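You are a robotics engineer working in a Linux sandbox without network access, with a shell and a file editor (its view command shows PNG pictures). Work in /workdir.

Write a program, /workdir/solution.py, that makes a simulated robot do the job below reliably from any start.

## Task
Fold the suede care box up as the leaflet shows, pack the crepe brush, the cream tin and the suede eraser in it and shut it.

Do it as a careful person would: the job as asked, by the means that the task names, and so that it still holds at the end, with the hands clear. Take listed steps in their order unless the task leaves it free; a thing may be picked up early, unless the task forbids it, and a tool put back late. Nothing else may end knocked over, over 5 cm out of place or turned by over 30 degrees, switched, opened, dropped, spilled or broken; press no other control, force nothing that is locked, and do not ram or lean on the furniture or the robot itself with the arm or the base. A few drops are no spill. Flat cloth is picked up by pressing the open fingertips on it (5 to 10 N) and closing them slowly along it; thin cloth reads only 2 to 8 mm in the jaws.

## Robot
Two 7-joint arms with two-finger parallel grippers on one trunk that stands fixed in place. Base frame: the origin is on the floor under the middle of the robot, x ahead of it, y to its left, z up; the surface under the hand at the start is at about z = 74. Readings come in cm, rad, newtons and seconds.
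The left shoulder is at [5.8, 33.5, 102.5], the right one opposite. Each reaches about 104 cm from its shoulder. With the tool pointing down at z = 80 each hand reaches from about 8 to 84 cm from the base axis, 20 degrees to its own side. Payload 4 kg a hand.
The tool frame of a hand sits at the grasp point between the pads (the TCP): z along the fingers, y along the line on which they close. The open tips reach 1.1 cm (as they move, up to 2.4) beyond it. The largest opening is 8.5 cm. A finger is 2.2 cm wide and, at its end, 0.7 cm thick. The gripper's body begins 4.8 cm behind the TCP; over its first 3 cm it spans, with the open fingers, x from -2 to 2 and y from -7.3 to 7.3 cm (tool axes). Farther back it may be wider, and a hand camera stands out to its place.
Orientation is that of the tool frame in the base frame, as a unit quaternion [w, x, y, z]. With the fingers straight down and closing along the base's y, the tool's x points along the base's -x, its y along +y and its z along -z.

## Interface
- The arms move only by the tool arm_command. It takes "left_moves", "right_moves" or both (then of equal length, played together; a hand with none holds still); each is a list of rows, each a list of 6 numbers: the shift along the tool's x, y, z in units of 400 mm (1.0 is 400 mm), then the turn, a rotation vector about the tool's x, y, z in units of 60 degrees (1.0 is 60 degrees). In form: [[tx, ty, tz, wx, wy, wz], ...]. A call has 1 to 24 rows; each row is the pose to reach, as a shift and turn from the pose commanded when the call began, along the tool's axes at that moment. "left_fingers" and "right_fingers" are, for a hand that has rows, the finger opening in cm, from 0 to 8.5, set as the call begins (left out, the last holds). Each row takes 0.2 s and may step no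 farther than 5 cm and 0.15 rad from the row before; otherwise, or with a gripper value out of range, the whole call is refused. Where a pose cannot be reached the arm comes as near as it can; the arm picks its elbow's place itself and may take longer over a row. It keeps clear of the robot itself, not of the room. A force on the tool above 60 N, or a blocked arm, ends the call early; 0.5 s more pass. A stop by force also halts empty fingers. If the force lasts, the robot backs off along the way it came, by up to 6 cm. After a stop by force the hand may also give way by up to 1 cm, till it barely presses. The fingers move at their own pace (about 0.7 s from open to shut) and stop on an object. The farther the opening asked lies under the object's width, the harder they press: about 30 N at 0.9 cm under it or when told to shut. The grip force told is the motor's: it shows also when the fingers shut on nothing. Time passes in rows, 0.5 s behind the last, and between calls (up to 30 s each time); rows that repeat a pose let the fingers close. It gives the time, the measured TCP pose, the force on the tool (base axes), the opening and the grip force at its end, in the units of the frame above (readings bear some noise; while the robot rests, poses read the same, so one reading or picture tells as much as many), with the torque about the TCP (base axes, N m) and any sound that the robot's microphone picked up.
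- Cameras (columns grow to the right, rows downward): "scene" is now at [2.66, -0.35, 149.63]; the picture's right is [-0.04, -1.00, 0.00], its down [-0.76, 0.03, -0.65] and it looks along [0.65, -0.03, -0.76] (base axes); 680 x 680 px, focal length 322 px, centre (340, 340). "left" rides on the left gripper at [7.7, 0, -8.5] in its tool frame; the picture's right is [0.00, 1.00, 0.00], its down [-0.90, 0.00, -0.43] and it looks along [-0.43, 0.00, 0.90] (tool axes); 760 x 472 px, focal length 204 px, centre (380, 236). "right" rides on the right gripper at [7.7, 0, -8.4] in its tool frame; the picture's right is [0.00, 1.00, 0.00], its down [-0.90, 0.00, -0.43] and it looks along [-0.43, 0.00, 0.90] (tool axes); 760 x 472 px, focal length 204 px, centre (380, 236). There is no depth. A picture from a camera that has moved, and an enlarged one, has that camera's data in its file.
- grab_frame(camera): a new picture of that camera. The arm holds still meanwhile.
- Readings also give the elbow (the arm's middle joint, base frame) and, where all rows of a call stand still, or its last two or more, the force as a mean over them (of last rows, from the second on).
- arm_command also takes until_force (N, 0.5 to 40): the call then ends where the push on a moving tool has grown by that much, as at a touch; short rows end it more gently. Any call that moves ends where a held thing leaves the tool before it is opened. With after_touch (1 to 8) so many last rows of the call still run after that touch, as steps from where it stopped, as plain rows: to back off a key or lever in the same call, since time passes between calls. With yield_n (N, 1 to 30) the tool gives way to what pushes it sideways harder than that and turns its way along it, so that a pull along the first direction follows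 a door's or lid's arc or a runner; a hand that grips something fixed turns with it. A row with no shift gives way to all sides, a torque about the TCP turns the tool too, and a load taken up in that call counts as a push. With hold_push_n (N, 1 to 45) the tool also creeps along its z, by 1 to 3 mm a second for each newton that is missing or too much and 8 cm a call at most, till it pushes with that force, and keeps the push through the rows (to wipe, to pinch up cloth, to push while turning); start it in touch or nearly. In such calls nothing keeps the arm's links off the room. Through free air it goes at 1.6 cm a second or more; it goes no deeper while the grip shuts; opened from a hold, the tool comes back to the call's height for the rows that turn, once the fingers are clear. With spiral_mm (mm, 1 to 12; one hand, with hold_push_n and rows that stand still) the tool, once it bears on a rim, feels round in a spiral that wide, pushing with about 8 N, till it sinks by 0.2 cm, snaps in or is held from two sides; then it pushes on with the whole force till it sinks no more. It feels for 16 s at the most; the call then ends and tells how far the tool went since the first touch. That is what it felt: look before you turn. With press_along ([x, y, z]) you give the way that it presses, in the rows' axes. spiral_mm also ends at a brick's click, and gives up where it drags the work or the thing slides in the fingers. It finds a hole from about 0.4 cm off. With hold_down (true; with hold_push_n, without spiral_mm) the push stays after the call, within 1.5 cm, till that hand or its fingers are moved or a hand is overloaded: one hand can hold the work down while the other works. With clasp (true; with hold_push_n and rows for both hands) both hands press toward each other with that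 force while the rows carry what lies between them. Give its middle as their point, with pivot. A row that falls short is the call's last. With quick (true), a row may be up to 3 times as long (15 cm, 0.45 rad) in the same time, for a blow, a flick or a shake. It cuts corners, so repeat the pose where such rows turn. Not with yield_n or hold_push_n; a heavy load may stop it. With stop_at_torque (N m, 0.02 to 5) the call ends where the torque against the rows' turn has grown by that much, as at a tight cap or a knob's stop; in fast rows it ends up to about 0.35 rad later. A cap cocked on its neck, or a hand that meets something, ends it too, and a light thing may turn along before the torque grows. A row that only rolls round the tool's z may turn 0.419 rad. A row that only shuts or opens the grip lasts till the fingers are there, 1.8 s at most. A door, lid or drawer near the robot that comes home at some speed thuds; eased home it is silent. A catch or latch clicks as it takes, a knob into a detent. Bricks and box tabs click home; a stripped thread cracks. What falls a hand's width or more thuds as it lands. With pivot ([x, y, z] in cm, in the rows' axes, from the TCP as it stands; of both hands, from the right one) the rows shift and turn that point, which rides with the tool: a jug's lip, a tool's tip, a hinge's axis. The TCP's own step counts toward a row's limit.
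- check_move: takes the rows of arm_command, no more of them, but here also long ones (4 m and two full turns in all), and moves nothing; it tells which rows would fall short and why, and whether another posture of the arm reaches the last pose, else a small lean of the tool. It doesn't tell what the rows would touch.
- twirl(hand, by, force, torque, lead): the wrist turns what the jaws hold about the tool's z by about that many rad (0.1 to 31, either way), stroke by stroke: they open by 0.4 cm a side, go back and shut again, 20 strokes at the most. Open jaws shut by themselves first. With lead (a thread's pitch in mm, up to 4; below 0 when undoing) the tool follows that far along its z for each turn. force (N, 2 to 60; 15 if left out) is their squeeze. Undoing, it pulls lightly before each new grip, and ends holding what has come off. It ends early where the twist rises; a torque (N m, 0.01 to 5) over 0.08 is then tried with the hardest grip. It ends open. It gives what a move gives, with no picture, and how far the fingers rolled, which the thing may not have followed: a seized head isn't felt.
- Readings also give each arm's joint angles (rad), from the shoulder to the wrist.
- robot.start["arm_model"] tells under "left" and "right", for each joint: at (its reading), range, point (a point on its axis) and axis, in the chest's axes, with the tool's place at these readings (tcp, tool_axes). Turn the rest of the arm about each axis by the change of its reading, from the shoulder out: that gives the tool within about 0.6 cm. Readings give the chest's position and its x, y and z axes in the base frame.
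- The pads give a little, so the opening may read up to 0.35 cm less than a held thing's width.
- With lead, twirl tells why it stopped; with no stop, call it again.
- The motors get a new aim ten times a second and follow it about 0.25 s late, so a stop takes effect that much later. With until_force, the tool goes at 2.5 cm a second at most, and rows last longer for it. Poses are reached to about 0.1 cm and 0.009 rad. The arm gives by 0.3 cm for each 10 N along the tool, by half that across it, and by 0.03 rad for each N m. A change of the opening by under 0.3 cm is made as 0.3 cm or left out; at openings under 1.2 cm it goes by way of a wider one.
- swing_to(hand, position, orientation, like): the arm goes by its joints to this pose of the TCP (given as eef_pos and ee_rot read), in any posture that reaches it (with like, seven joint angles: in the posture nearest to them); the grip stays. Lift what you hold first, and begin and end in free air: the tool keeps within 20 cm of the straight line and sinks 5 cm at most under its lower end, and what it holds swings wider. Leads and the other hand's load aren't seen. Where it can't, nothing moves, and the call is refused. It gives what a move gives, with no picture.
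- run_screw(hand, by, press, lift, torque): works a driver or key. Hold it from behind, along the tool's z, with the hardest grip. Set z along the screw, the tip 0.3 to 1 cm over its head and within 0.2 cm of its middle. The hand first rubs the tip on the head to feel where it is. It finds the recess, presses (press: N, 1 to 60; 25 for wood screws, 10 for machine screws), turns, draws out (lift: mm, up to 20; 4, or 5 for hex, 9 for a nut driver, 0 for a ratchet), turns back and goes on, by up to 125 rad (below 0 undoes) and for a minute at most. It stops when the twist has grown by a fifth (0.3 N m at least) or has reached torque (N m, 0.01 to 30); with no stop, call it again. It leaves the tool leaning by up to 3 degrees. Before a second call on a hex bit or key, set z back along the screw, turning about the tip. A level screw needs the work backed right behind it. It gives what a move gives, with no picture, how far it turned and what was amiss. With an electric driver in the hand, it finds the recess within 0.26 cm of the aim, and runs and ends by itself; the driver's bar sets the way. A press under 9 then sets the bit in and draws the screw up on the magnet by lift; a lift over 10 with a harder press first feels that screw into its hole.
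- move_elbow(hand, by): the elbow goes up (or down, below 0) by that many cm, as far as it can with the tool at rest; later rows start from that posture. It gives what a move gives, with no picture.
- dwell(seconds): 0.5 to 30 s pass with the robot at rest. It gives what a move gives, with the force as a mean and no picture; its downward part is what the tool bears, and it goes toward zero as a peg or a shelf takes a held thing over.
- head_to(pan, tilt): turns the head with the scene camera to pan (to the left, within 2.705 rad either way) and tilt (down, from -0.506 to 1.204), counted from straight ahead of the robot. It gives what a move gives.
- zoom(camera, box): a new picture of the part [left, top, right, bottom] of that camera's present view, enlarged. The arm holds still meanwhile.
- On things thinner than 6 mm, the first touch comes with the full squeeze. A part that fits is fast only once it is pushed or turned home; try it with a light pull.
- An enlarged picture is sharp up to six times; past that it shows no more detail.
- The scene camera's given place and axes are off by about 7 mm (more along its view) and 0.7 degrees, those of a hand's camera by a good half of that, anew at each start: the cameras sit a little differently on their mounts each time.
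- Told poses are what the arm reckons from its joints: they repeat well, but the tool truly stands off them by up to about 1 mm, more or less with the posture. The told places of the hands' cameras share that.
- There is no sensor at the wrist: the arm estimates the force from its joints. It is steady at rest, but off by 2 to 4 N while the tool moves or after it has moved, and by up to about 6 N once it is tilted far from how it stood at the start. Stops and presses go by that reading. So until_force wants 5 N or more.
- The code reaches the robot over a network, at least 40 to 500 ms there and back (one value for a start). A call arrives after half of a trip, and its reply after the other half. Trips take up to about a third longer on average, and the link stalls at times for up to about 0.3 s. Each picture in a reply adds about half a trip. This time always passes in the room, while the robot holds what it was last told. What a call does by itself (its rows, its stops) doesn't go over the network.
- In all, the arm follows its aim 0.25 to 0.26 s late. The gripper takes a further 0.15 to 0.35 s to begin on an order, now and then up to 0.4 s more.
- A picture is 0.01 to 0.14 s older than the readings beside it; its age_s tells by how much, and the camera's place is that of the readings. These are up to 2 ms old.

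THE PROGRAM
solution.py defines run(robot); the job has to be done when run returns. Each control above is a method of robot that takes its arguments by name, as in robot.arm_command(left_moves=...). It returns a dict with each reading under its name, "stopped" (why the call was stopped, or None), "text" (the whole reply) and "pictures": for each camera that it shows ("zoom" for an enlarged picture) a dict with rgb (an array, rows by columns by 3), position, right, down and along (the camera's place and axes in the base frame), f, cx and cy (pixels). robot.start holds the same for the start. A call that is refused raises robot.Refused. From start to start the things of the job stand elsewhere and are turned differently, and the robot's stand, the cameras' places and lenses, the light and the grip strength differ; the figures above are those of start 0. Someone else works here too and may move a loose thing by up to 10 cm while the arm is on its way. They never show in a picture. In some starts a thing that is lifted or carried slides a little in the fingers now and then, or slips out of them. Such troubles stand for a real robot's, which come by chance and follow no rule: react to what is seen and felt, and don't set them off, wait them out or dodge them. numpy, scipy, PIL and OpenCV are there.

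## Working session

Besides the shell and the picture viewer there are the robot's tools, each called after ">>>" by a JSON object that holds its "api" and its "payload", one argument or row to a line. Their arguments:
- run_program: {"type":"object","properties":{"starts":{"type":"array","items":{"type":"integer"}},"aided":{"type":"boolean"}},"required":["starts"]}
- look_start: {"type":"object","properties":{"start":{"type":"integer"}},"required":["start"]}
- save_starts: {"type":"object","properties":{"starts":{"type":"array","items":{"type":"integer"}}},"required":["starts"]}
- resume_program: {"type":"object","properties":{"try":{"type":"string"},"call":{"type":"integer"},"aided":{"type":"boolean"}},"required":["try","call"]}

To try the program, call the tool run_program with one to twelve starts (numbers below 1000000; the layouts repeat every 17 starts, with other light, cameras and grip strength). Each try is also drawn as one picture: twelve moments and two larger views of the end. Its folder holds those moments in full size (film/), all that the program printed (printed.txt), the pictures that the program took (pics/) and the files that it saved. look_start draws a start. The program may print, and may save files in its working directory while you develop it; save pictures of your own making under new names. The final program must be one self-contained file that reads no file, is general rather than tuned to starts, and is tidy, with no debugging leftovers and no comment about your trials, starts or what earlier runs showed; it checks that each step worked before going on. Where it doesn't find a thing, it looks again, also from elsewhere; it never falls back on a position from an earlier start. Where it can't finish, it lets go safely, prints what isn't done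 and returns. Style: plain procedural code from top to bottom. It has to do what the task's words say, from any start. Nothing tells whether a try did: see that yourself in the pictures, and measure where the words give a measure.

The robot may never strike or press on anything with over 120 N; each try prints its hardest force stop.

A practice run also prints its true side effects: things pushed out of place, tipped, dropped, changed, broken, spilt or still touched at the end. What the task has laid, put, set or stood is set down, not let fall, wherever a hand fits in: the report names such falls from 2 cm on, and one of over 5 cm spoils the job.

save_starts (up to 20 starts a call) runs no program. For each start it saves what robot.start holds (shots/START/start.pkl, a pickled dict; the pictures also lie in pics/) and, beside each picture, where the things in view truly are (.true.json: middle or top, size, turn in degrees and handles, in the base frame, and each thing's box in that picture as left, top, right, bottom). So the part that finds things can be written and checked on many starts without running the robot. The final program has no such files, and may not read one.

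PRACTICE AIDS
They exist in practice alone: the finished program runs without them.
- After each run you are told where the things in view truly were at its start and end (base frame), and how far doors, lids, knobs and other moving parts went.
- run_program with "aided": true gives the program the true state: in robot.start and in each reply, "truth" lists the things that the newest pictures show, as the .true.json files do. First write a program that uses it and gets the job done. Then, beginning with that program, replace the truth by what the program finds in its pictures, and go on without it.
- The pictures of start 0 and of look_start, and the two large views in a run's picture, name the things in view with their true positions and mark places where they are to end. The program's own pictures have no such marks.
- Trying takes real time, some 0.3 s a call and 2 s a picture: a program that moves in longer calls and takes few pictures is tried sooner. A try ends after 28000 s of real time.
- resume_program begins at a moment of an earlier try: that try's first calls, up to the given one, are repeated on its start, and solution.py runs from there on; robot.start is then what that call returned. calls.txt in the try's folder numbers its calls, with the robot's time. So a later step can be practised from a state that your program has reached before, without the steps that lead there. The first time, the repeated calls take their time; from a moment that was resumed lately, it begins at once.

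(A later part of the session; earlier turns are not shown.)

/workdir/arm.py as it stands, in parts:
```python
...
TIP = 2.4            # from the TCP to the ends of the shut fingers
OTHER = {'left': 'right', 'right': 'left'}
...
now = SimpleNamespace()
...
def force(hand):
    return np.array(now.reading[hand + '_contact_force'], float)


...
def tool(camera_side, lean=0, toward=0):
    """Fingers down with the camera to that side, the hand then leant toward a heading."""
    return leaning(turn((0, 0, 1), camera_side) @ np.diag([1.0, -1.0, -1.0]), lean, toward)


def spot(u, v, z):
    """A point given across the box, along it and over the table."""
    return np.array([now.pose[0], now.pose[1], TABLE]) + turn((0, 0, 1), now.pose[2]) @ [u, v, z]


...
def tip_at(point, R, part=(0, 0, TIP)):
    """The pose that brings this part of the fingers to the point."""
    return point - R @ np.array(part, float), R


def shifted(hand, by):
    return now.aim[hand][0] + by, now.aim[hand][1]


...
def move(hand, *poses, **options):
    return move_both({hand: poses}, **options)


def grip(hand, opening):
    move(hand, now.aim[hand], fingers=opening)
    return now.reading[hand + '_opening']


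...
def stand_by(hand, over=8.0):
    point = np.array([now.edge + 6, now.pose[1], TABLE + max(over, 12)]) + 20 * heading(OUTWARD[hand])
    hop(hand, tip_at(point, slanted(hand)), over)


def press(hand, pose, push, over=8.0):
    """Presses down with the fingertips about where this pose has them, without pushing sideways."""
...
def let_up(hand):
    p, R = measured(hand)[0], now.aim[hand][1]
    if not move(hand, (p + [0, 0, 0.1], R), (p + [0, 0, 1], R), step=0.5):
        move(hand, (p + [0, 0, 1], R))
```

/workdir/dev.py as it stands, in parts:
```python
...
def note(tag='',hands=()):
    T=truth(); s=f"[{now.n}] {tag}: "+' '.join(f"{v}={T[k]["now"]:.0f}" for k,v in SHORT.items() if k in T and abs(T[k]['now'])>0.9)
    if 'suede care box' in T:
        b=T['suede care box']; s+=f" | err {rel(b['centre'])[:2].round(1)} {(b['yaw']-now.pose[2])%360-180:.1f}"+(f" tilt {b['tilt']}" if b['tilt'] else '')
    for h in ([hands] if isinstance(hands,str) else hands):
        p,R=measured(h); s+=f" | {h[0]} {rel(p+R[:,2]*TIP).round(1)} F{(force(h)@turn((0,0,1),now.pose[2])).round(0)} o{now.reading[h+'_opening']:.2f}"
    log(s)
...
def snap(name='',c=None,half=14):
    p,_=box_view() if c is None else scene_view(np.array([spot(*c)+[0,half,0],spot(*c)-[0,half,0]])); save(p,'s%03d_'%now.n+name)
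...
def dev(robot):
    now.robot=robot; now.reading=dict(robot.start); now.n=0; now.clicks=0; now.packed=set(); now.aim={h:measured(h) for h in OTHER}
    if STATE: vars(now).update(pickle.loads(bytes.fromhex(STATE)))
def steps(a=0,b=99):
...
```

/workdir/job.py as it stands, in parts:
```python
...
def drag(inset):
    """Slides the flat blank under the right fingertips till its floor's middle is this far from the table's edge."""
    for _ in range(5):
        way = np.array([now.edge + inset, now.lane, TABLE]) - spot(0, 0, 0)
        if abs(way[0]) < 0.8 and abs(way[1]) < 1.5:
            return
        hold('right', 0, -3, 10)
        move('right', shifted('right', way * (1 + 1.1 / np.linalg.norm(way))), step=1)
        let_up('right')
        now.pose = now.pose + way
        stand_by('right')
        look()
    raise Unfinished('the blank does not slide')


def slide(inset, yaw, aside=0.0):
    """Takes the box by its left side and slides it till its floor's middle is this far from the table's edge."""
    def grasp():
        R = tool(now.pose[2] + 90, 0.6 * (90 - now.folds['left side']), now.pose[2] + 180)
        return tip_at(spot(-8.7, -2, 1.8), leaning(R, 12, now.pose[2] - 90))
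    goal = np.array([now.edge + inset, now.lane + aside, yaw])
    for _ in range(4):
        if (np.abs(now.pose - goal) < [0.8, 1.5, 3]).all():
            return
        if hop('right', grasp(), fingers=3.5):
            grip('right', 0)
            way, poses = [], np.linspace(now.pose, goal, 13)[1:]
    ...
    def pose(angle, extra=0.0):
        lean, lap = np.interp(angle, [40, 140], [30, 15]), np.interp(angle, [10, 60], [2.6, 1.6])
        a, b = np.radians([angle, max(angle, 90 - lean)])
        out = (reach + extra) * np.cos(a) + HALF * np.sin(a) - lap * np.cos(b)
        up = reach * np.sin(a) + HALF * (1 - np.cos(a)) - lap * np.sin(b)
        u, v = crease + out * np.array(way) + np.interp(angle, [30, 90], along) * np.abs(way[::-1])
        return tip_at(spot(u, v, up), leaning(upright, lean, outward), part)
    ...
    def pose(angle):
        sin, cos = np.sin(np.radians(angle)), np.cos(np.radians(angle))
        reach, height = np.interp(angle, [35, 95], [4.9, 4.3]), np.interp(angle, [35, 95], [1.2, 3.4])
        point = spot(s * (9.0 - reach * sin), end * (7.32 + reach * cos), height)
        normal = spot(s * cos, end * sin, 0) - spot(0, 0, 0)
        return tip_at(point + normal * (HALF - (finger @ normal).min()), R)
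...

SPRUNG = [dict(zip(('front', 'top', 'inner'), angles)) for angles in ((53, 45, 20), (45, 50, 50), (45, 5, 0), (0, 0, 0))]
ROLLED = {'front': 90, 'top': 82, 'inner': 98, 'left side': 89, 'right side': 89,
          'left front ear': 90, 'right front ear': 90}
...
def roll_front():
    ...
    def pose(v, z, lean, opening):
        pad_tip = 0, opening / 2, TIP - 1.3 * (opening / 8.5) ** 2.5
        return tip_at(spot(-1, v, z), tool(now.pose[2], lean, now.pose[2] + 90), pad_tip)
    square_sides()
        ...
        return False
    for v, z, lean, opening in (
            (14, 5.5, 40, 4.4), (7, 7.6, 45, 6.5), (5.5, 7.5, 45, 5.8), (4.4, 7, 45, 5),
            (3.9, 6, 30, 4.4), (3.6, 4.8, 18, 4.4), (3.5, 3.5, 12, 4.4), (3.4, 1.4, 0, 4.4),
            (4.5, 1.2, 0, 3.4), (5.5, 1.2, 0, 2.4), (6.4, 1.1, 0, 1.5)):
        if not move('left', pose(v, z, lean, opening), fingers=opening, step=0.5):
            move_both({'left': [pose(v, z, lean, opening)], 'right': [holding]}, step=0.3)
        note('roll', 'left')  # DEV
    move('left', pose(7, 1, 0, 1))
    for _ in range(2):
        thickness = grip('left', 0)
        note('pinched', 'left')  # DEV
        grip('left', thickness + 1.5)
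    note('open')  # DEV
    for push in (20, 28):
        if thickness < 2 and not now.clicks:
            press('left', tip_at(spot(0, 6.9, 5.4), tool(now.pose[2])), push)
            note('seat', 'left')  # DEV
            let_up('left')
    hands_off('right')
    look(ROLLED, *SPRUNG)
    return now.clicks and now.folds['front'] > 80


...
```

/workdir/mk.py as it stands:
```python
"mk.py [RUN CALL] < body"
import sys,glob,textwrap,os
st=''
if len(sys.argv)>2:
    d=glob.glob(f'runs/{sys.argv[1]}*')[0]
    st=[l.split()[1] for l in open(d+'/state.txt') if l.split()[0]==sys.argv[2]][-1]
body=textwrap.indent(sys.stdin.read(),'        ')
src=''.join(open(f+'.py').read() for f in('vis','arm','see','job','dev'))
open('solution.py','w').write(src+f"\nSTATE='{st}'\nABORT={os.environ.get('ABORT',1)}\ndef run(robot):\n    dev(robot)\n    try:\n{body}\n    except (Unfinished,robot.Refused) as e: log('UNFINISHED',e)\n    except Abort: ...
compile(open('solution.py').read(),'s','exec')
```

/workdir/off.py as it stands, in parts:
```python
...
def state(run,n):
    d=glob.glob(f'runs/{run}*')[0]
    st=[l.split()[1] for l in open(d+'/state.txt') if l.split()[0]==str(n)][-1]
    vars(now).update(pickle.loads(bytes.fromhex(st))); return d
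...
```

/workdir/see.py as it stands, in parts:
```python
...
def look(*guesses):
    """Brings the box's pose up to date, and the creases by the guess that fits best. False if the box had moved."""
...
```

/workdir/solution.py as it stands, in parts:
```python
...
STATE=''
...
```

```bash
cd /workdir && cat vis.py; cat odd.py brief.py sheet.py
```

```text
from types import SimpleNamespace

import cv2
import numpy as np
from scipy.optimize import least_squares
from scipy.spatial.transform import Rotation

TABLE = 74.0
HALF = 0.14          # half the card's thickness

# Length, width and height.
THINGS = {'crepe brush': (10.0, 3.4, 2.6), 'cream tin': (5.2, 5.2, 2.2), 'suede eraser': (5.8, 2.7, 1.9)}


def both_ways(half):
    """An outline from its one half, mirrored across the box's long axis."""
    return half + [(-u, v) for u, v in half[::-1]]


# Each panel: the panel it hangs on, a point of that crease, the way it points
# from there and its outline, all as the blank lies flat.
PANELS = {
    'floor': (None, None, None, both_ways([(8.65, -7.67), (8.65, 7.67)])),
    'front': ('floor', (0, 7.67), (0, 1), both_ways([(8.8, 7.67), (8.8, 12.76)])),
    'top': ('front', (0, 12.76), (0, 1), both_ways([(8.4, 12.76), (8.4, 13.44)])),
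    'inner': ('top', (0, 13.44), (0, 1), both_ways([(8.4, 13.44), (8.1, 18.3), (6.3, 18.45)])),
    'back': ('floor', (0, -7.67), (0, -1), both_ways([(8.65, -7.67), (8.65, -12.75)])),
    'lid': ('back', (0, -12.75), (0, -1), both_ways([(8.2, -12.75), (8.2, -27.07)])),
    'flap': ('lid', (0, -27.07), (0, -1), both_ways([(7.8, -27.07), (6.6, -31.33)])),
}
for side, s in (('left', -1), ('right', 1)):
    PANELS[side + ' side'] = ('floor', (8.65 * s, 0), (s, 0), [
        (u * s, v) for u in (8.65, 13.77) for v in (-7.32, 7.32)])
    PANELS[side + ' front ear'] = (side + ' side', (0, 7.32), (0, 1), [
        (u * s, v) for u, v in ((8.98, 7.32), (13.6, 7.32), (13.6, 11.3), (12.6, 13.3), (8.98, 13.3))])
    PANELS[side + ' back ear'] = (side + ' side', (0, -7.32), (0, -1), [
        (u * s, -v) for u, v in ((8.98, 7.32), (13.6, 7.32), (13.6, 11.1), (12.6, 13.1), (8.98, 13.1))])
    PANELS[side + ' wing'] = ('lid', (8.2 * s, 0), (s, 0), [
        (u * s, -v) for u, v in ((8.2, 13.35), (9.0, 13.5), (10.0, 14.15), (10.9, 15.15), (11.7, 16.25),
                                 (12.55, 17.95), (12.55, 24.7), (8.2, 26.4))])

# Between which corners of its outline a kind of panel shows the card's flutes.
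CUT_EDGE = {'side': [2, 3], 'ear': [1, 2], 'wing': [5, 6], 'flap': [2, 3]}
DBG = []  # DEV


def turn(axis, degrees):
    return cv2.Rodrigues(np.radians(degrees) * np.array(axis, float))[0]


def panel_corners(pose, folds):
    """The corners of each panel in the base frame, for a pose (x, y, yaw) and the creases' angles."""
    frames, corners = {}, {}
    for name, (parent, crease, way, outline) in PANELS.items():
        if parent is None:
            R, t = turn((0, 0, 1), pose[2]), np.array([pose[0], pose[1], TABLE + HALF])
        else:
            R0, t0 = frames[parent]
            R = R0 @ turn((way[1], -way[0], 0), folds.get(name, 0.0))
            t = t0 + (R0 - R) @ [*crease, 0]
        frames[name] = R, t
        corners[name] = np.array([(u, v, z) for u, v in outline for z in (-HALF, HALF)]) @ R.T + t
    return corners


def camera_of(picture, error=np.zeros(6)):
    """A picture's camera (place, axes, focal length, centre), corrected by the error of its mount."""
    axes = np.array([picture['right'], picture['down'], picture['along']], float).T
    return (np.array(picture['position'], float) + axes @ error[:3], axes @ turn(error[3:], 1),
            float(picture['f']), np.array([picture['cx'], picture['cy']], float) - 0.5)


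def project(camera, points):
    place, axes, f, centre = camera
    d = (np.asarray(points, float) - place) @ axes
    return centre + f * d[..., :2] / np.maximum(d[..., 2:], 1.0)


def on_level(camera, pixels, z):
    """Where the rays through these pixels meet the level z."""
    place, axes, f, centre = camera
    rays = np.insert((np.asarray(pixels, float) - centre) / f, 2, 1.0, axis=-1) @ axes.T
    return place + rays * ((z - place[2]) / rays[..., 2:])


def hues(picture):
    """Red and blue against green, as logarithms: light and shade leave these nearly alone."""
    log = np.log(cv2.GaussianBlur(np.asarray(picture['rgb'], np.float32), (0, 0), 0.8) + 4)
    return np.dstack([log[..., 0] - log[..., 1], log[..., 2] - log[..., 1]])


def hue_at(picture, camera, points):
    """The usual hue at those of the points that the picture shows."""
    hue = hues(picture)
    x, y = project(camera, points).round().astype(int).reshape(-1, 2).T
    shown = (x >= 0) & (y >= 0) & (x < hue.shape[1]) & (y < hue.shape[0])
    return hue[y[shown], x[shown]]


def grid(x0, x1, y0, y1, step, z=TABLE):
    x, y = np.meshgrid(np.arange(x0, x1, step), np.arange(y0, y1, step))
    return np.dstack([x, y, np.full_like(x, z)])


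def learn_hues(picture, camera, points):
    """The hues of the purple table and of the card, from a stretch that shows both."""
    hue = hue_at(picture, camera, points)
    blue = hue[:, 1]
    table = np.median(hue[blue > np.percentile(blue, 90) - 0.15], axis=0)
    brown = hue[(blue < table[1] - 0.45) & (np.abs(hue[:, 0] - table[0]) < 0.2)]
    return table, np.median(brown, axis=0) if len(brown) else table + [0.05, -0.7]


def spread(mask, pixels):
    size = 2 * max(int(round(pixels)), 1) + 1
    return cv2.dilate(mask.astype(np.uint8), cv2.getStructuringElement(cv2.MORPH_ELLIPSE, (size, size))) > 0


def table_and_card(picture, known):
    """The pixels that show the table and those that show card."""
    hue = hues(picture)
    table, card = known
    gap = table[1] - card[1]
    is_table = (hue[..., 1] > table[1] - 0.25 * gap) & (np.abs(hue[..., 0] - table[0]) < 0.12)
    is_card = (hue[..., 1] < card[1] + 0.25 * gap) & (np.abs(hue[..., 0] - card[0]) < 0.1)
    return [cv2.medianBlur(m.astype(np.uint8), 5) > 0 for m in (is_table, is_card)]


def card_rim(picture, camera, known, pose, most=500):
    """Pixels on the line where card ends and the table shows."""
    is_table, is_card = table_and_card(picture, known)
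    per_cm = camera[2] / np.linalg.norm(camera[0] - [pose[0], pose[1], TABLE])
    is_table = spread(~spread(~is_table, 0.25 * per_cm), 0.25 * per_cm)
    rim = spread(is_table, 1) & spread(~is_table, 1) & spread(is_card, 0.3 * per_cm + 3)
    y, x = np.nonzero(rim)
    return np.column_stack([x, y])[::len(x) // most + 1].astype(float), per_cm


def outside(camera, corners, pixels):
    """How many pixels each of these lies outside the picture of the panels (below 0: inside)."""
    best = np.full(len(pixels), 1e3)
    for points in corners.values():
        hull = cv2.convexHull(project(camera, points).astype(np.float32), returnPoints=False)[:, 0]
        a = project(camera, points[hull])
        along = np.roll(a, -1, axis=0) - a
        normal = np.column_stack([along[:, 1], -along[:, 0]]) / (np.hypot(*along.T)[:, None] + 1e-9)
        best = np.minimum(best, (pixels @ normal.T - (a * normal).sum(1)).max(1))
    return best


def from_above(image, camera, points):
    x, y = np.moveaxis(project(camera, points).astype(np.float32), -1, 0)
    return cv2.remap(np.asarray(image, np.float32), np.ascontiguousarray(x), np.ascontiguousarray(y), cv2.INTER_LINEAR)


def filled(outlines, shape):
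    mask = np.zeros(shape, np.uint8)
    for points in outlines:
        cv2.fillConvexPoly(mask, cv2.convexHull((16 * points).astype(np.int32)), 1, shift=4)
    return mask > 0


def search(votes, camera, plane, model, yaws, margin):
    """The pose on the plane where the model's outline has the votes for it inside and those against it around."""
    middle, step = plane.mean((0, 1)), plane[0, 1, 0] - plane[0, 0, 0]
    votes = from_above(votes, camera, plane)
    best = -np.inf, None
    for yaw in yaws:
        outlines = [(on_level(camera, project(camera, points), middle[2]) - middle)[:, :2] / step
                    for points in model((*middle[:2], yaw))]
        half = int(np.abs(np.vstack(outlines)).max() + margin / step) + 2
        inside = filled([points + half for points in outlines], [2 * half + 1] * 2)
        around = spread(inside, margin / step) & ~inside
        score = cv2.filter2D(votes, -1, inside / inside.sum() - around / around.sum(), borderType=cv2.BORDER_CONSTANT)
        if score.max() > best[0]:
            best = score.max(), np.r_[plane.reshape(-1, 3)[score.argmax(), :2], yaw]
    return best


def search_box(picture, camera, known, plane, folds, yaws):
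    is_table, is_card = table_and_card(picture, known)
    top = filled([np.argwhere(~spread(~is_table, 5))[:, ::-1]], is_table.shape)
    return search(1.0 * (is_card & top) - is_table, camera, plane,
                  lambda pose: panel_corners(pose, folds).values(), yaws, 2.0)


def thing_corners(name, pose):
    length, width, height = THINGS[name]
    if length == width:
        outline = [(np.cos(a), np.sin(a)) for a in np.arange(0, 6.28, 0.3)]
    else:
        outline = [(-1, -1), (-1, 1), (1, 1), (1, -1)]
    points = np.array([(u * length / 2, v * width / 2, z) for u, v in outline for z in (0.3, height - 0.1)])
    return points @ turn((0, 0, 1), pose[2]).T + [pose[0], pose[1], TABLE]


def thing_votes(name, picture, table, box):
    """Each pixel's say: most for the thing's own colours, against for the table and for the box's card."""
    red, blue = np.moveaxis(hues(picture) - table, -1, 0)
    is_table = (blue > -0.14) & (np.abs(red) < 0.12)
    light = np.log(cv2.GaussianBlur(np.asarray(picture['rgb'], np.float32)[..., 1], (0, 0), 0.8) + 4)
    light -= np.percentile(light[is_table], 70)
    own = {'crepe brush': (red > 0.07) & (red < 0.28) & (light < -0.35),
           'cream tin': red < -0.15,
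           'suede eraser': (red > 0.28) | ((light > 0.15) & (red > -0.06))}[name]
    is_card = box & (blue < -0.45) & (red > -0.06) & (red < 0.25)
    return np.where(is_table | is_card, -1.0, 0.5 + 0.7 * own)


def settle(misses, start, priors):
    """Least squares that cares less and less for outliers; priors are each unknown's expected change."""
    x = start = np.array(start, float)
    for width in (1.0, 0.3, 0.1):
        def residuals(x):
            m = misses(x) / width
            return np.r_[np.sign(m) * np.sqrt(np.log1p(m * m)), (x - start) / priors]
        x = least_squares(residuals, x, max_nfev=15).x
    return x


def cut_angle(picture, camera, pose, folds, name):
    """A crease's angle, told by the dark flutes in its panel's cut edge; 0 if no such edge stands up."""
    per_cm = camera[2] / np.linalg.norm(camera[0] - [pose[0], pose[1], TABLE])
    light = np.log(np.asarray(picture['rgb'], np.float32)[..., 1] + 4)
    flutes = cv2.morphologyEx(light, cv2.MORPH_BLACKHAT, np.ones([2 * round(0.2 * per_cm) + 1] * 2))
    flutes = cv2.GaussianBlur(np.minimum(flutes, 0.8), (0, 0), 0.12 * per_cm)
    angles, scores = np.arange(20, 116), []
    for angle in angles:
        ends = panel_corners(pose, {**folds, name: angle})[name].reshape(-1, 2, 3).mean(1)[CUT_EDGE[name.split()[-1]]]
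        scores.append(np.sqrt(from_above(flutes, camera, np.linspace(*ends, 30)[None])).mean() ** 2)
    DBG.append((max(scores), np.median(flutes)))  # DEV
    return float(angles[np.argmax(scores)]) if max(scores) > np.median(flutes) + 0.12 else 0.0
"odd.py RUN...: only the unusual lines of each log"
import sys,glob,re,subprocess
for r in sys.argv[1:]:
    d=glob.glob(f'runs/{r}*')[0]; print('=====',d); head=''
    L=subprocess.run(['python3','brief.py',r],capture_output=True,text=True).stdout.splitlines()
    for l in L:
        if l.startswith('##'):
            head=l
            if 'RETRY' in l: print(l); head=''
            continue
        m=re.search(r'look (\S+) d\[(\S+) (\S+) (\S+?) ?\]',l); F=[abs(float(x)) for f in re.findall(r'F\[([^]]*)\]',l) for x in f.split()]
        e=re.search(r'err \[(\S+) (\S+?) ?\] (\S+)',l); t=re.search(r'(brush|tin|eraser) (\S+) \[',l)
        odd=(m and (float(m[1])<.8 or max(abs(float(m[2])),abs(float(m[3])))>1.4)) or (e and (max(abs(float(e[1])),abs(float(e[2])))>(1 if t else .45) or not t and abs(float(e[3]))>2.5)) or (t and float(t[2])<1.5) or (F and max(F)>(17 if 'roll' in l else 27)) or (l.lstrip().startswith('<') and 'click' not in l and not('left the tool' in l and 'roll' in last)) or re.search('DONE|GAVE|UNFIN|refused|Error|lane|survey|nudged|tilt [1-9]',l)
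        if not l.lstrip().startswith('<'): last=l
        if odd:
            if head: print(head); head=''
            print(l[:150])
    print(re.sub(r'.*: ','',[l for l in open(d+'/log.txt') if ' look ' in l][-1]).strip())
"brief.py [RUNPREFIX] [FROM] [TO]: log with unchanged truth angles left out"
import sys,glob,re
ds=sorted(glob.glob('runs/*')); a=sys.argv[1:]+[None]*3
d=ds[-1] if a[0] in(None,'-') else [x for x in ds if x[5:].startswith(a[0])][0]
last={}; n=0
for l in open(d+'/log.txt'):
    def f(m):
        k,v=m.group(1),int(m.group(2))
        if abs(last.get(k,0)-v)<3: return ''
        last[k]=v; return m.group(0)
    l=re.sub(r' ([A-Z][A-Za-z]+)=(-?\d+)',f,l.rstrip()); l=re.sub(r'\. ?(?=[ \]])','',l); l=re.sub(r' +',' ',l).replace('[ ','[').replace('-0 ','0 ').replace(' o0.00','')
    m=re.search(r'\| err \[(\S+) (\S+) ?\] (\S+)',l)
    if m and abs(float(m[1]))<.25 and abs(float(m[2]))<.25 and abs(float(m[3]))<1.1: l=l.replace(m[0],'')
    m=re.match(r' ?[\[<](\d+)',l) or re.search(r'from call (\d+)',l)
    if m: n=int(m[1])
    if int(a[1] or 0)<=n<=int(a[2] or 9999): print(l)
print(''.join(open(d+'/printed.txt').readlines()[-5:]))
import sys,glob,os
from PIL import Image,ImageDraw
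runs=sorted(glob.glob('runs/*'))
d=runs[-1] if len(sys.argv)<2 or sys.argv[1]=='-' else [r for r in runs if os.path.basename(r).startswith(sys.argv[1])][0]
pat=sys.argv[2] if len(sys.argv)>2 else 's[0-9]*'
w=int(sys.argv[3]) if len(sys.argv)>3 else 400
fs=sorted(sum([glob.glob(f'{d}/{p}.png') for p in pat.split(',')],[]))
nc=min(len(fs),max(1,1600//w)); nr=(len(fs)+nc-1)//nc
ims=[Image.open(f).convert('RGB') for f in fs]; h=max(i.height*w//i.width for i in ims)
W=Image.new('RGB',(nc*w,nr*h))
for i,(f,im) in enumerate(zip(fs,ims)):
    im=im.resize((w,im.height*w//im.width),Image.LANCZOS); ImageDraw.Draw(im).text((3,3),os.path.basename(f)[:-4],fill=(255,255,0)); W.paste(im,(i%nc*w,i//nc*h))
W.save('v/a.png'); print(d,len(fs))
```

```bash
cd /workdir && python3 - <<'E'
import re
s=open('mk.py').read().replace("d=glob.glob(f'runs/{sys.argv[1]}*')[0]","d=sorted(glob.glob(f'runs/{sys.argv[1]}*'),key=len)[0]");open('mk.py','w').write(s)
s=open('odd.py').read().replace("d=glob.glob(f'runs/{r}*')[0]","d=sorted(glob.glob(f'runs/{r}*'),key=len)[0]");open('odd.py','w').write(s)
s=open('brief.py').read().replace("[x for x in ds if x[5:].startswith(a[0])][0]","sorted([x for x in ds if x[5:].startswith(a[0])],key=len)[0]");open('brief.py','w').write(s)
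s=open('sheet.py').read().replace("[r for r in runs if os.path.basename(r).startswith(sys.argv[1])][0]","sorted([r for r in runs if os.path.basename(r).startswith(sys.argv[1])],key=len)[0]");open('sheet.py','w').write(s)
E
ls runs | tail -8; for r in 048_start5 048_start11 048_start13; do echo == $r; python3 brief.py $r 0 200 | cut -c1-170; done
```

```text
044_start3
045_start3
046_start3
047_start7
048_start1
048_start11
048_start13
048_start5
== 048_start5
## 0 find the box (from call 0)
[13] survey 1.69 0.92 1.00 E43.1 [69.86 -14.52 -30.85]: | err [0.1 -0] -1.2
[16] crepe brush 1.73 [69.5 25.1 174] rel[-20.6 33.8] err [-0.8 -0.1] 5 z75.3 tilt0
[16] cream tin 1.93 [53.4 20.8 57] rel[-32.2 21.9] err [-0.6 -0.3] -59 z75.1 tilt0
[16] suede eraser 1.66 [57.7 2.8 81] rel[-19.3 8.6] err [-0.3 -0.1] 1 z74.9 tilt0
lane -21.613716554794095
## 1 fold the first side up (from call 16)
[17] look 1.00 d[0 0 0] : | err [0.1 -0.1] -1.2
[26] look 1.00 d[2.3 0.6 -0.6] : 
[32] look 1.00 d[-0.3 -0.1 0.3] : 
[36] look 0.92 d[0 0 0] : 
[42] folded: SL=140 FEL=-9 BEL=-9 | err [0.1 0.2] -1.9 | l [-7 4 2.1] F[-11 2 8] | r [0.7 -1.1 0.8] F[0 2 18]
[48] look 0.97 d[0.2 -0.2 -1.7] ls=-14: SL=85 | err [-0.2 0.1] -1.2
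 left side 84 (0.26/0.025)
## 2 fold the second side up (from call 48)
[58] look 0.87 d[0.2 -0.3 0.5] : | err [-0.1 -0.3] -0.5
[63] look 0.77 d[0 0 -0.1] : 
[67] folded: SR=140 FER=-9 BER=-9  | l [-0.3 -2.4 0.7] F[-1 1 16] | r [6.9 -4 2.3] F[8 -3 11]
[73] look 0.77 d[0 0 -0.3] rs=86: SR=85 | err [-0.1 -0.2] -1.2
 right side 86 (0.35/0.030)
## 3 turn the right back ear in (from call 73)
[83] look 0.86 d[0 -0.2 0.4] : | err [-0.1 -0.2] -1.4
[87] look 0.74 d[0 0 -0] : | err [-0.1 -0.2] -1.4
[89] ear: BER=138 | err [-0.1 -0.2] -1.4 | l [-1.8 0.6 0.7] F[-2 -3 13] | r [4.4 -5.6 3.5] F[0 -2 -1]
[95] look 0.84 d[0.1 0 0] ls=85 rs=79 rbe=80: SR=79 BER=81 
 right back ear 77 (0.24/0.030)
## 4 turn the right front ear in (from call 95)
[100] look 0.90 d[0.1 -0.1 -0] : 
[102] ear: FER=138  | l [-1.8 0.5 0.7] F[-2 -2 14] | r [4.7 4.9 3.5] F[-1 0 1]
[108] look 0.88 d[0 0.1 0.1] ls=85 rs=79 rfe=86: FER=82 
 right front ear 84 (0.22/0.030)
## 5 turn the left back ear in (from call 108)
[118] look 1.00 d[0.1 -0.1 -0.1] : 
[122] look 0.94 d[0 0 0.2] : | err [-0.1 -0.1] -1.1
[124] ear: SL=82 BEL=133 | err [-0.1 -0.1] -1.1 | l [-4.4 -5.4 3.2] F[0 1 -1] | r [1.6 0.4 0.8] F[-1 -3 16]
[130] look 0.99 d[0 0 -0.1] ls=85 rs=80 lbe=80: SL=78 BEL=78 
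 left back ear 77 (0.25/0.029)
## 6 turn the left front ear in (from call 130)
[134] look 0.95 d[0 0 -0.1] : 
[136] ear: FEL=140  | l [-4.8 5 3.2] F[-1 1 -1] | r [1.6 0.4 0.8] F[-2 -2 15]
[142] look 1.00 d[0 0 0.2] ls=84 rs=80 lfe=84: FEL=83 | err [-0.1 -0.1] -1.2
 left front ear 78 (0.26/0.029)
## 7 fold the front wall up (from call 142)
 <147> right hand out of reach, approached as far as the arm can: row 16 (row 16: joint 7 at its end (1 is at the shoulder); short by 0.8 cm and 0.087 rad)
[152] look 0.18 d[2.1 -0.5 -13.2] : | err [-0.9 0.7] -26.8
[160] look 0.99 d[0.2 -0.2 0.3] : SL=86 | err [-0.1 0.1] -1.3
[171] look 0.99 d[0 0 0.4] : | err [0 0.2] -1.4
[176] look 0.99 d[0 0 0] : BER=73 | err [0 0.2] -1.4
[181] squared: SR=86 
[186] folded: SL=83 SR=83 FEL=104 FER=103 FW=92 WT=51 IW=40  | l [-2.1 2.8 5.9] F[1 6 9] | r [3.4 -2.8 0.8] F[-1 1 25]
[192] look 0.86 d[0 -0.1 0.1] front=45 top=38 inner=17: SL=86 FEL=83 FER=82 FW=47 WT=30 IW=23 | err [0 0.3] -0.5
## 8 roll the inner wall over and seat its tabs (from call 192)
[197] look 0.83 d[0 0 0.1] : 

== 048_start11
## 0 find the box (from call 0)
[13] survey 1.74 0.90 1.00 E47.9 [64.65 -22.08 22.82]: 
[16] crepe brush 1.75 [85.8 10.1 168] rel[32 21.5] err [-0.3 -0] 4 z75.3 tilt0
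[16] cream tin 1.92 [67.6 19.1 150] rel[18.7 36.8] err [-0.2 -0.1] 67 z75.1 tilt0
[16] suede eraser 1.68 [62.4 7.9 33] rel[9.6 28.5] err [-0.1 -0] -2 z74.9 tilt0
lane -16.534855467358575
## 1 fold the first side up (from call 16)
[17] look 1.00 d[0 0 -0] : 
[25] look 1.00 d[0.8 -0.4 1.5] : 
[32] look 1.00 d[-0.5 0.3 0.3] : 
[36] look 0.99 d[0 0 0.1] : 
[43] folded: SL=137 FEL=-4 BEL=-4  | l [-6.8 3.8 2.4] F[-6 0 6] | r [1.5 -1 0.7] F[-1 3 21]
[49] look 1.00 d[0.1 0.1 -1] ls=84: SL=82 FEL=-1 BEL=-1 
 left side 82 (0.30/0.018)
## 2 fold the second side up (from call 49)
[60] look 1.00 d[-0.3 0 -0.5] : 
[65] look 1.00 d[0 -0.1 0.1] : 
[69] folded: SR=140 FER=-8 BER=-8  | l [-0.4 -2.3 0.8] F[1 -3 19] | r [7 -4.2 2.2] F[7 -5 9]
[75] look 0.97 d[0.1 0.1 -0.4] rs=84: SR=85 FER=-5 BER=-5 
 right side 84 (0.36/0.023)
## 3 turn the right back ear in (from call 75)
[80] look 0.98 d[0.1 -0.1 0.1] : 
[82] ear: SR=82 BER=134  | l [-1.8 0.6 0.8] F[1 -4 15] | r [4.4 -5.7 3.4] F[-1 -1 2]
[88] look 0.99 d[0 0.1 0] ls=84 rs=80 rbe=80: SR=78 BER=78 
 right back ear 78 (0.31/0.023)
## 4 turn the right front ear in (from call 88)
[92] look 0.94 d[0 -0.1 -0.1] : 
[94] ear: FER=141  | l [-1.8 0.7 0.8] F[1 -2 15] | r [4.7 4.8 3.5] F[-3 0 2]
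[100] look 1.00 d[0 0 0.1] ls=83 rs=80 rfe=84: FER=84 
 right front ear 82 (0.28/0.024)
## 5 turn the left back ear in (from call 100)
[110] look 1.00 d[0.1 0 -0.3] : 
[113] look 1.00 d[0 0 -0.1] : 
[115] ear: BEL=132  | l [-4.4 -5.4 3.5] F[0 -1 1] | r [1.5 0.3 0.7] F[-2 -3 14]
[121] look 1.00 d[0 0 0] ls=83 rs=79 lbe=80: SL=76 BEL=78 
 left back ear 77 (0.28/0.022)
## 6 turn the left front ear in (from call 121)
[125] look 0.98 d[0 0 -0] : 
[127] ear: FEL=138  | l [-4.7 5.1 3.4] F[1 -2 -0] | r [1.5 0.2 0.7] F[-2 -3 14]
[133] look 1.00 d[0 0 -0.1] ls=83 rs=79 lfe=84: FEL=82 
 left front ear 76 (0.27/0.023)
## 7 fold the front wall up (from call 133)
[144] look 1.00 d[0 0.1 -0.5] : SL=83 
[149] look 1.00 d[0 0 0.1] : 
[153] squared: SR=85 
[158] folded: FEL=104 FER=109 FW=92 WT=42 IW=48  | l [-1.7 2.8 6.1] F[-2 5 12] | r [3.4 -2.6 0.7] F[-2 2 24]
[164] look 0.86 d[-0.1 -0.1 0.3] front=46 top=36 inner=17: FEL=82 FER=84 FW=47 WT=26 IW=27 
## 8 roll the inner wall over and seat its tabs (from call 164)
[168] look 0.86 d[0.1 0 0] : 
[172] squared: 
[176] roll:  | l [-0.9 15.4 3.8] F[-2 1 -1] o4.39
[177] roll: FEL=87 FER=88 FW=78 WT=29  | l [-0.9 8.8 4.8] F[-1 2 -0] o6.53
[178] roll: FW=84 WT=33 IW=31  | l [-0.9 7.1 5] F[-2 2 -1] o5.80
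[179] roll: FEL=94 FER=92 FW=90 WT=36 IW=34  | l [-0.9 5.9 4.9] F[-1 1 1] o5.04
[180] roll: WT=42 IW=42  | l [-0.8 5.6 4.8] F[0 0 3] o4.45
[181] roll: FER=98 IW=55  | l [-0.8 5.5 4.2] F[-2 2 6] o4.52
[182] roll: FER=94 IW=74  | l [-0.8 5.5 3.2] F[-1 1 6] o4.56
[183] roll: IW=96  | l [-0.8 5.5 1.9] F[-1 6 11] o4.84
[184] roll: IW=102  | l [-0.8 5.9 1.8] F[-1 1 11] o3.96
[185] roll: SL=86 FEL=90 FER=90 WT=48 IW=106  | l [-0.8 6.5 1.8] F[0 2 9] o2.64
[186] roll: WT=52 IW=113  | l [-0.8 6.8 1.5] F[0 -2 4] o1.92
 <187> stopped in row 1 (left hand): the held thing left the tool; the commanded pose is now the measured one
[188] pinched: SR=88 WT=58 IW=121 | err [0.3 -0.1] 0.1 | l [-0.8 7.2 1.2] F[-1 2 -0] o0.92
[190] pinched: | err [0.3 -0] 0.1 | l [-0.8 7.3 1.1] F[-2 3 0] o0.92
[191] open: WT=49 IW=114 | err [0.4 0.1] 0.1
[196] seat: SL=90 FW=57 WT=33 IW=88 | err [0.3 0.6] -0.9 | l [0.1 6.3 5.3] F[-2 2 19]

== 048_start13
## 0 find the box (from call 0)
[13] survey 1.83 0.79 0.98 E42.9 [57.62 -23.88 1.77]: 
[16] crepe brush 1.76 [54.5 2.3 90] rel[-2.3 26.3] err [-0.5 -0.3] -1 z75.3 tilt0
[16] cream tin 1.91 [82.3 6 87] rel[25.6 29.1] err [-0.4 0.1] 89 z75.1 tilt0
[16] suede eraser 1.69 [63.7 5.2 165] rel[7 28.9] err [-0.5 -0.1] 1 z74.9 tilt0
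lane -24.64174104304441
## 1 fold the first side up (from call 16)
[17] look 0.98 d[0 0 -0] : 
[25] look 0.99 d[0 0 1] : 
[29] look 0.98 d[0 0 0] : 
[36] folded: SL=136 FEL=-3 BEL=-3 | err [0.2 0.2] -1.8 | l [-7 3.8 2.3] F[-7 1 9] | r [1.2 -1 0.8] F[0 3 18]
[42] look 0.98 d[0.1 0.1 -1] ls=83: 
 left side 81 (0.33/0.011)
## 2 fold the second side up (from call 42)
[53] look 1.00 d[0 -0.3 -0.5] : SL=82 
[58] look 0.99 d[0.1 -0.1 -0] : 
[62] folded: SR=139 FER=-8 BER=-8  | l [-0.1 -2.7 0.8] F[-2 -2 20] | r [6.9 -4 2.2] F[6 -2 11]
[68] look 1.00 d[-0.1 0.1 -0.3] rs=85: SR=84 
 right side 85 (0.39/0.015)
## 3 turn the right back ear in (from call 68)
[78] look 1.00 d[-0.2 -0.3 -0.1] : 
[82] look 0.98 d[0 0 -0] : 
[84] ear: BER=138  | l [-1.6 0.4 0.8] F[-1 -2 14] | r [4.4 -5.5 3.4] F[-2 -1 -0]
[90] look 1.00 d[-0.1 0.1 0] ls=82 rs=78 rbe=80: SR=78 BER=82 
 right back ear 79 (0.32/0.015)
## 4 turn the right front ear in (from call 90)
[95] look 0.98 d[0 -0.1 0.1] : 
[97] ear: FER=140  | l [-1.6 0.3 0.8] F[0 0 15] | r [4.7 5 3.5] F[0 1 -1]
[103] look 1.00 d[-0.2 0 -0] ls=82 rs=77 rfe=86: FER=82 
 right front ear 84 (0.27/0.015)
## 5 turn the left back ear in (from call 103)
[113] look 1.00 d[0 -0.3 -0.6] : 
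[117] look 1.00 d[0 0.1 -0.2] : 
[119] ear: SL=79 BEL=130  | l [-4.5 -5.8 3.3] F[-2 -3 1] | r [1.7 0.3 0.8] F[-1 -1 13]
[125] look 1.00 d[0 0 0] ls=82 rs=79 lbe=80: SL=76 BEL=76 
 left back ear 73 (0.26/0.013)
## 6 turn the left front ear in (from call 125)
[129] look 1.00 d[0 0 -0] : 
[131] ear: SL=79 FEL=142  | l [-4.8 4.7 3.3] F[-2 1 -1] | r [1.6 0.3 0.8] F[-3 0 14]
[137] look 1.00 d[0 0 0.1] ls=84 rs=78 lfe=84: SL=75 FEL=84 
 left front ear 79 (0.32/0.013)
## 7 fold the front wall up (from call 137)
[148] look 0.98 d[0.1 -0.2 -0.2] : SL=83 
[152] look 0.98 d[0 0 0.1] : BER=74 
[156] squared: SR=85 
[161] folded: SR=82 FEL=110 FER=111 FW=93 WT=54 IW=30  | l [-2.1 3.2 6.2] F[0 15 21] | r [3.6 -2.8 0.8] F[0 2 23]
[167] look 0.92 d[-0.3 -0.4 1.5] front=51 top=47 inner=48: FEL=84 FER=83 FW=52 WT=36 IW=18 | err [0.6 0.1] -1.4
## 8 roll the inner wall over and seat its tabs (from call 167)
[172] look 0.89 d[0 0.1 -0] : | err [0.5 0] -1.4
[176] squared: | err [0.3 0] -0.4
[180] roll: | err [0.3 0] -0.4 | l [-1.1 15.7 3.8] F[1 2 1] o4.47
[181] roll: FEL=87 FER=87 FW=76 WT=40 | err [0.4 -0] -0.4 | l [-1.2 8.9 4.7] F[0 4 2] o6.55
[182] roll: FW=81 WT=46 IW=21 | err [0.4 -0] -0.4 | l [-1.2 7.3 5] F[-1 4 0] o5.77
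[183] roll: FEL=92 FER=91 FW=88 WT=49 | err [0.4 -0] -0.4 | l [-1.2 6.1 4.9] F[0 3 2] o4.97
[184] roll: FEL=98 FER=97 FW=91 WT=54 IW=28 | err [0.4 -0] -0.4 | l [-1.2 5.8 4.8] F[-1 2 5] o4.39
[185] roll: IW=42 | err [0.4 -0] -0.4 | l [-1.2 5.6 4.5] F[0 4 7] o4.52
[186] roll: FEL=94 FER=94 WT=50 IW=66 | err [0.4 -0] -0.4 | l [-1.2 5.6 3.4] F[0 0 9] o4.60
[187] roll: SR=85 IW=90 | err [0.4 -0] -0.4 | l [-1.2 5.7 2] F[1 5 12] o4.84
[188] roll: SL=87 FEL=90 FER=90 WT=59 IW=101 | err [0.4 -0] -0.4 | l [-1.2 6.3 1.7] F[-1 2 9] o3.77
 <189> stopped in row 2 (left hand): the held thing left the tool; the commanded pose is now the measured one
[190] roll: IW=98 | err [0.3 0.1] -0.4 | l [-1.2 6.7 1.1] F[-4 3 1] o2.52
[191] roll: SR=88 WT=62 IW=108 | err [0.3 0.1] -0.4 | l [-1.1 7.1 1.1] F[-3 2 2] o1.72
 <192> stopped in row 1 (left hand): the held thing left the tool; the commanded pose is now the measured one
[193] pinched: IW=117 | err [0.4 -0.1] -0.4 | l [-1.1 7.3 1.1] F[0 1 0] o0.91
[195] pinched: WT=59 IW=120 | err [0.5 0] -0.4 | l [-1.2 7.3 1] F[0 2 -0] o0.91
[196] open: WT=55 IW=109 | err [0.5 0.2] -0.4
```

```bash
cd /workdir && grep -n '^## [789]' runs/047*/log.txt; python3 brief.py 047 135 225 | cut -c1-170; diff old/v3/job.py job.py
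```

```text
41:## 7 fold the front wall up (from call 125)
47:## 8 roll the inner wall over and seat its tabs (from call 154)
70:## 9 set the left back ear square (from call 195)
[136] look 0.99 d[0.3 -0.2 -0.6] : SL=83 
[140] look 0.99 d[0.1 0.1 0] : BER=75 
[144] squared: SR=85 
[148] folded: SR=82 FEL=107 FER=113 FW=93 WT=57 IW=14  | l [-2 4.8 6.3] F[-3 15 25] | r [3.4 -2.8 0.8] F[0 -2 22]
[154] look 0.83 d[0.2 -0.2 0.6] front=50 top=39 inner=14: FEL=82 FER=84 FW=52 WT=46 IW=2 
## 8 roll the inner wall over and seat its tabs (from call 154)
[158] look 0.82 d[0 0 0.1] : SR=85 | err [0.1 0.1] -1.1
[162] squared: | err [0.1 0.1] -1.1
[166] roll: | err [0.1 0.1] -1.1 | l [-1 15.5 3.9] F[0 -1 1] o4.40
[167] roll: SL=80 FEL=87 FER=88 FW=78 WT=52 | err [0.1 0.1] -1.1 | l [-1 8.8 4.9] F[0 -1 2] o6.48
[168] roll: FEL=91 FW=84 WT=56 | err [0.1 0.1] -1.1 | l [-0.9 7.2 5.1] F[0 0 2] o5.80
[169] roll: FEL=100 FER=96 FW=90 WT=59 | err [0.1 0.1] -1.1 | l [-1 6 5.1] F[1 1 3] o4.99
[170] roll: SL=84 FEL=103 FER=99 WT=65 IW=13 | err [0.1 0.1] -1.1 | l [-1 5.9 4.8] F[-1 6 6] o4.31
[171] roll: IW=29 | err [0.1 0.1] -1.1 | l [-1 5.8 4.5] F[0 7 11] o4.40
[172] roll: WT=58 IW=46 | err [0.1 0.1] -1.1 | l [-1 5.7 3.9] F[-2 8 19] o4.71
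[173] roll: SL=89 SR=89 FEL=93 FER=93 WT=86 IW=51 | err [0.1 0.1] -1.1 | l [-0.9 5.8 1.7] F[0 6 10] o4.56
 <174> stopped in row 2 (left hand): the held thing left the tool; the commanded pose is now the measured one
[175] roll: FEL=90 FER=90 WT=89 IW=61  | l [-1 6.3 1] F[1 -1 0] o3.41
 <176> stopped in row 2 (left hand): the held thing left the tool; the commanded pose is now the measured one
[177] roll: WT=94 IW=66  | l [-1 6.7 1.1] F[0 -1 -1] o2.45
 <178> stopped in row 1 (left hand): the held thing left the tool; the commanded pose is now the measured one
[179] roll: WT=82 IW=84  | l [-1 6.9 1.3] F[1 -3 4] o1.92
[181] pinched: WT=72 IW=109  | l [-1 7.4 1.3] F[-1 -2 7] o0.93
[183] pinched: WT=76 IW=104  | l [-1 7.4 1.3] F[0 -2 1] o0.93
[184] open: 
 <188> heard: click, click
[190] seat: WT=88 IW=91  | l [0.1 6.6 5.2] F[0 0 20]
[195] look 0.99 d[0.2 0 0.6] front=89 top=82 inner=98 ls=89 rs=90 lfe=90 rfe=90: 
## 9 set the left back ear square (from call 195)
[206] look 1.00 d[0.3 0.2 0.9] : 
[211] look 1.00 d[0 0 -0.1] : 
[213] ear: BEL=152  | l [-4.9 -4.5 3.4] F[2 0 0] | r [1.6 0.4 0.8] F[2 0 17]
[219] look 1.00 d[0 0 0] ls=88 rs=90 lbe=88: BEL=90 
 left back ear 88 (0.33/0.033)
## 10 set the right back ear square (from call 219)

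175,176c175,176
<     lift_panel('left', 'front', 10.6, (-4.5, -2), 90, [
<         tip_at(spot(-2, v, z), R, (-1.1, 0, TIP)) for v, z in ((5.6, 8.8), (4.2, 7.5), (3.6, 6), (3.6, 5))])
---
>     over = (5.6, 8.8), (3.9, 8.0), (2.3, 7.2), (1.9, 6.2), (1.9, 5.4)
>     lift_panel('left', 'front', 10.6, (-4.5, -2), 90, [tip_at(spot(-2, v, z), R, (-1.1, 0, TIP)) for v, z in over])
262c262
< SLOTS = {'crepe brush': (1.2, -4.1, 0), 'cream tin': (3.5, 2.2, 28), 'suede eraser': (-3.7, 1.3, 0)}
---
> SLOTS = {'crepe brush': (0.5, -4.1, 0), 'cream tin': (3.2, 2.2, 28), 'suede eraser': (-3.7, 1.3, 0)}
283c283
< def pick_up(name, pose):
---
> def pick_up(name, pose, leeway):
306c306
<         if turned or np.linalg.norm(near[:2] - pose[:2]) > 1.5:
---
>         if turned or np.linalg.norm(near[:2] - pose[:2]) > leeway:
327,328c327,328
<     if not move('left', (before_box + [0, 0, 3.8], now.aim['left'][1]), (before_box + [0, 0, 7], now.aim['left'][1]),
<                 (place + [0, 0, 7], R), (place + [0, 0, 7], R), (place + [0, 0, 4], R), step=2):
---
>     if not move('left', (before_box + [0, 0, 3.8], now.aim['left'][1]), (before_box + [0, 0, 6.4], now.aim['left'][1]),
>                 (place + [0, 0, 6.4], R), (place + [0, 0, 6.4], R), (place + [0, 0, 4], R), step=2):
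340c340
<     return np.abs(u).max() < 7.8 and -7.0 < v.min() and v.max() < 6.2
---
>     return np.abs(u).max() < 8.0 and -7.0 < v.min() and v.max() < 6.2
344c344
<     for _ in range(5):
---
>     for leeway in (1.4, 1.8, 2.2, 2.6):
349c349
<         if pick_up(name, pose) and set_down(name):
---
>         if pick_up(name, pose, leeway) and set_down(name):
408a409
>     ('get all three things to lie inside', lambda: all(map(pack, THINGS))),
```

```bash
cd /workdir && python3 - <<'E'
s=open('mk.py').read()
a=s.index("st=''"); b=s.index("body=")
s=s[:a]+'''st=[]
for r,c in zip(sys.argv[1::2],sys.argv[2::2]):
    d=sorted(glob.glob(f'runs/{r}*'),key=len)[0]
    st.append([l.split()[1] for l in open(d+'/state.txt') if l.split()[0]==c][-1])
st=' '.join(st)
'''+s[b:]
open('mk.py','w').write(s)
s=open('dev.py').read()
s=s.replace("    if STATE: vars(now).update(pickle.loads(bytes.fromhex(STATE)))","    if STATE: vars(now).update(min((pickle.loads(bytes.fromhex(s)) for s in STATE.split()),key=lambda d:sum(np.abs(np.array(d['reading'][k])-robot.start[k]).sum() for k in('left_joint angles','right_joint angles'))))")
open('dev.py','w').write(s)
s=open('job.py').read()
s=s.replace("over = (5.6, 8.8), (3.9, 8.0), (2.3, 7.2), (1.9, 6.2), (1.9, 5.4)","over = (5.6, 8.8), (4.2, 7.5), (3.6, 6), (3.6, 5)")
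s=s.replace("((53, 45, 20), (45, 50, 50), (45, 5, 0), (0, 0, 0))","((52, 42, 12), (52, 42, 62), (45, 5, 0), (0, 0, 0))")
a=s.index("    move('left', pose(7, 1, 0, 1))"); b=s.index("    look(ROLLED, *SPRUNG)")
s=s[:a]+'''    let_up('right')
    note('free', 'left')  # DEV
    press('right', tip_at(spot(-3.5, 7.0, 5.7), tool(now.pose[2] - 180, 15, now.pose[2] - 180), (1.1, 0, TIP)), 22, 9)
    note('pressed', OTHER)  # DEV
    snap('pressed', (0, 5, 6))  # DEV
    for _ in range(3):
        thickness = grip('left', 0)
        note('pinched', OTHER)  # DEV
        grip('left', thickness + 0.6)
        note('open', OTHER)  # DEV
        if now.clicks or force('right')[2] > 32:
            break
        move('right', shifted('right', [0, 0, -0.4]), step=0.2)
    grip('left', thickness + 1.5)
    let_up('right')
    stand_by('right', 10)
    stand_by('left', 12)
'''+s[b:]
s=s.replace("return tip_at(spot(-1, v, z), tool(now.pose[2], lean","return tip_at(spot(2.5, v, z), tool(now.pose[2], lean")
open('job.py','w').write(s)
E
ABORT=0 python3 mk.py 048_start11 164 048_start13 167 048_start1 173 <<< 'log(roll_front())'
```

```text
(no output)
```

>>> {"api": "resume_program", "payload": {
  "try": "048_start11",
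  "call": 164,
  "aided": true
}}

```text
start 11: the program ran to its end; ended at 539 s after 45 calls; force stops 0; side effects: care box front is still touched; care box inner is still touched; picture: runs/049_start11/film.png
truly, at the start (base frame, cm): suede care box middle [64.7, -22.1, 74.1], turned -157.0 degrees; crepe brush middle [86.1, 10.1, 75.3], turned 164.0 degrees; suede care box inside top [64.8, -22.2, 74.3], turned -157.0 degrees; cream tin middle [67.8, 19.2, 75.1], turned 83.0 degrees; suede eraser middle [62.5, 7.9, 74.9], turned -145.0 degrees; suede care box right front ear middle [50.4, -16.9, 74.1], turned to -0.0 degrees (shut 90.0, open 0.0); suede care box right side middle [54.4, -26.4, 74.1], turned to -0.0 degrees (shut 90.0, open 0.0); suede care box front wall middle [60.8, -12.7, 74.1], turned to -0.0 degrees (shut 90.0, open 0.0); suede care box wall top middle [59.7, -10.0, 74.1], turned to -0.0 degrees (shut 90.0, open 0.0); suede care box inner wall middle [58.6, -7.4, 74.1], turned to -0.0 degrees (shut 90.0, open 0.0); suede care box right back ear middle [58.3, -35.8, 74.1], turned to 0.0 degrees (shut 90.0, open 0.0); suede care box back wall middle [68.7, -31.5, 74.1], turned to -0.0 degrees (shut 90.0, open 0.0); suede care box left front ear middle [71.1, -8.3, 74.1], turned to -0.0 degrees (shut 90.0, open 0.0); suede care box left side middle [75.1, -17.8, 74.1], turned to -0.0 degrees (shut 90.0, open 0.0); suede care box right lid wing middle [63.2, -44.7, 74.1], turned to 0.0 degrees (shut 90.0, open 0.0); suede care box left back ear middle [79.0, -27.2, 74.1], turned to 0.0 degrees (shut 90.0, open 0.0)
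truly, at the end (base frame, cm): suede care box middle [55.7, -14.0, 79.8], turned -151.0 degrees; crepe brush middle [86.1, 10.1, 75.3], turned 164.0 degrees; suede care box inside top [55.8, -14.2, 79.9], turned -151.0 degrees; cream tin middle [67.8, 19.2, 75.1], turned 83.0 degrees; suede eraser middle [62.5, 7.9, 74.9], turned -145.0 degrees; suede care box inner wall middle [52.5, -9.3, 84.1], turned to 113.2 degrees (shut 90.0, open 0.0); suede care box front wall middle [51.9, -8.1, 83.7], turned to 89.3 degrees (shut 90.0, open 0.0); suede care box wall top middle [51.9, -8.9, 86.4], turned to 47.2 degrees (shut 90.0, open 0.0); suede care box right front ear middle [47.0, -11.2, 83.0], turned to 89.5 degrees (shut 90.0, open 0.0); suede care box left side middle [63.3, -10.4, 83.3], turned to 87.7 degrees (shut 90.0, open 0.0); suede care box right side middle [48.1, -18.8, 81.2], turned to 87.7 degrees (shut 90.0, open 0.0); suede care box right back ear middle [54.4, -24.2, 80.2], turned to 77.9 degrees (shut 90.0, open 0.0); suede care box left back ear middle [64.8, -18.5, 81.6], turned to 77.5 degrees (shut 90.0, open 0.0); suede care box back wall middle [60.8, -22.7, 77.9], turned to 1.3 degrees (shut 90.0, open 0.0); suede care box lid middle [65.6, -31.0, 76.5], turned to 1.4 degrees (shut 90.0, open 0.0); suede care box right lid wing middle [56.9, -36.2, 75.3], turned to 0.4 degrees (shut 90.0, open 0.0)
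truly, parts that move: suede care box right front ear turns from 90 (shut) to 0 (open) degrees: -0 at the start, -8 to 138.2 on the way, 89.5 at the end; suede care box right side turns from 90 (shut) to 0 (open) degrees: -0 at the start, -0 to 138.4 on the way, 87.7 at the end; suede care box front wall turns from 90 (shut) to 0 (open) degrees: -0 at the start, -0 to 92.4 on the way, 89.3 at the end; suede care box wall top turns from 90 (shut) to 0 (open) degrees: -0 at the start, -0 to 58.5 on the way, 47.2 at the end; suede care box inner wall turns from 90 (shut) to 0 (open) degrees: -0 at the start, -0 to 121.2 on the way, 113.2 at the end; suede care box right back ear turns from 90 (shut) to 0 (open) degrees: 0 at the start, -8 to 132.4 on the way, 77.9 at the end; suede care box back wall turns from 90 (shut) to 0 (open) degrees: -0 at the start, -1.4 to 1.3 on the way, 1.3 at the end; suede care box left front ear turns from 90 (shut) to 0 (open) degrees: -0 at the start, -16.4 to 141 on the way, 89.5 at the end
```

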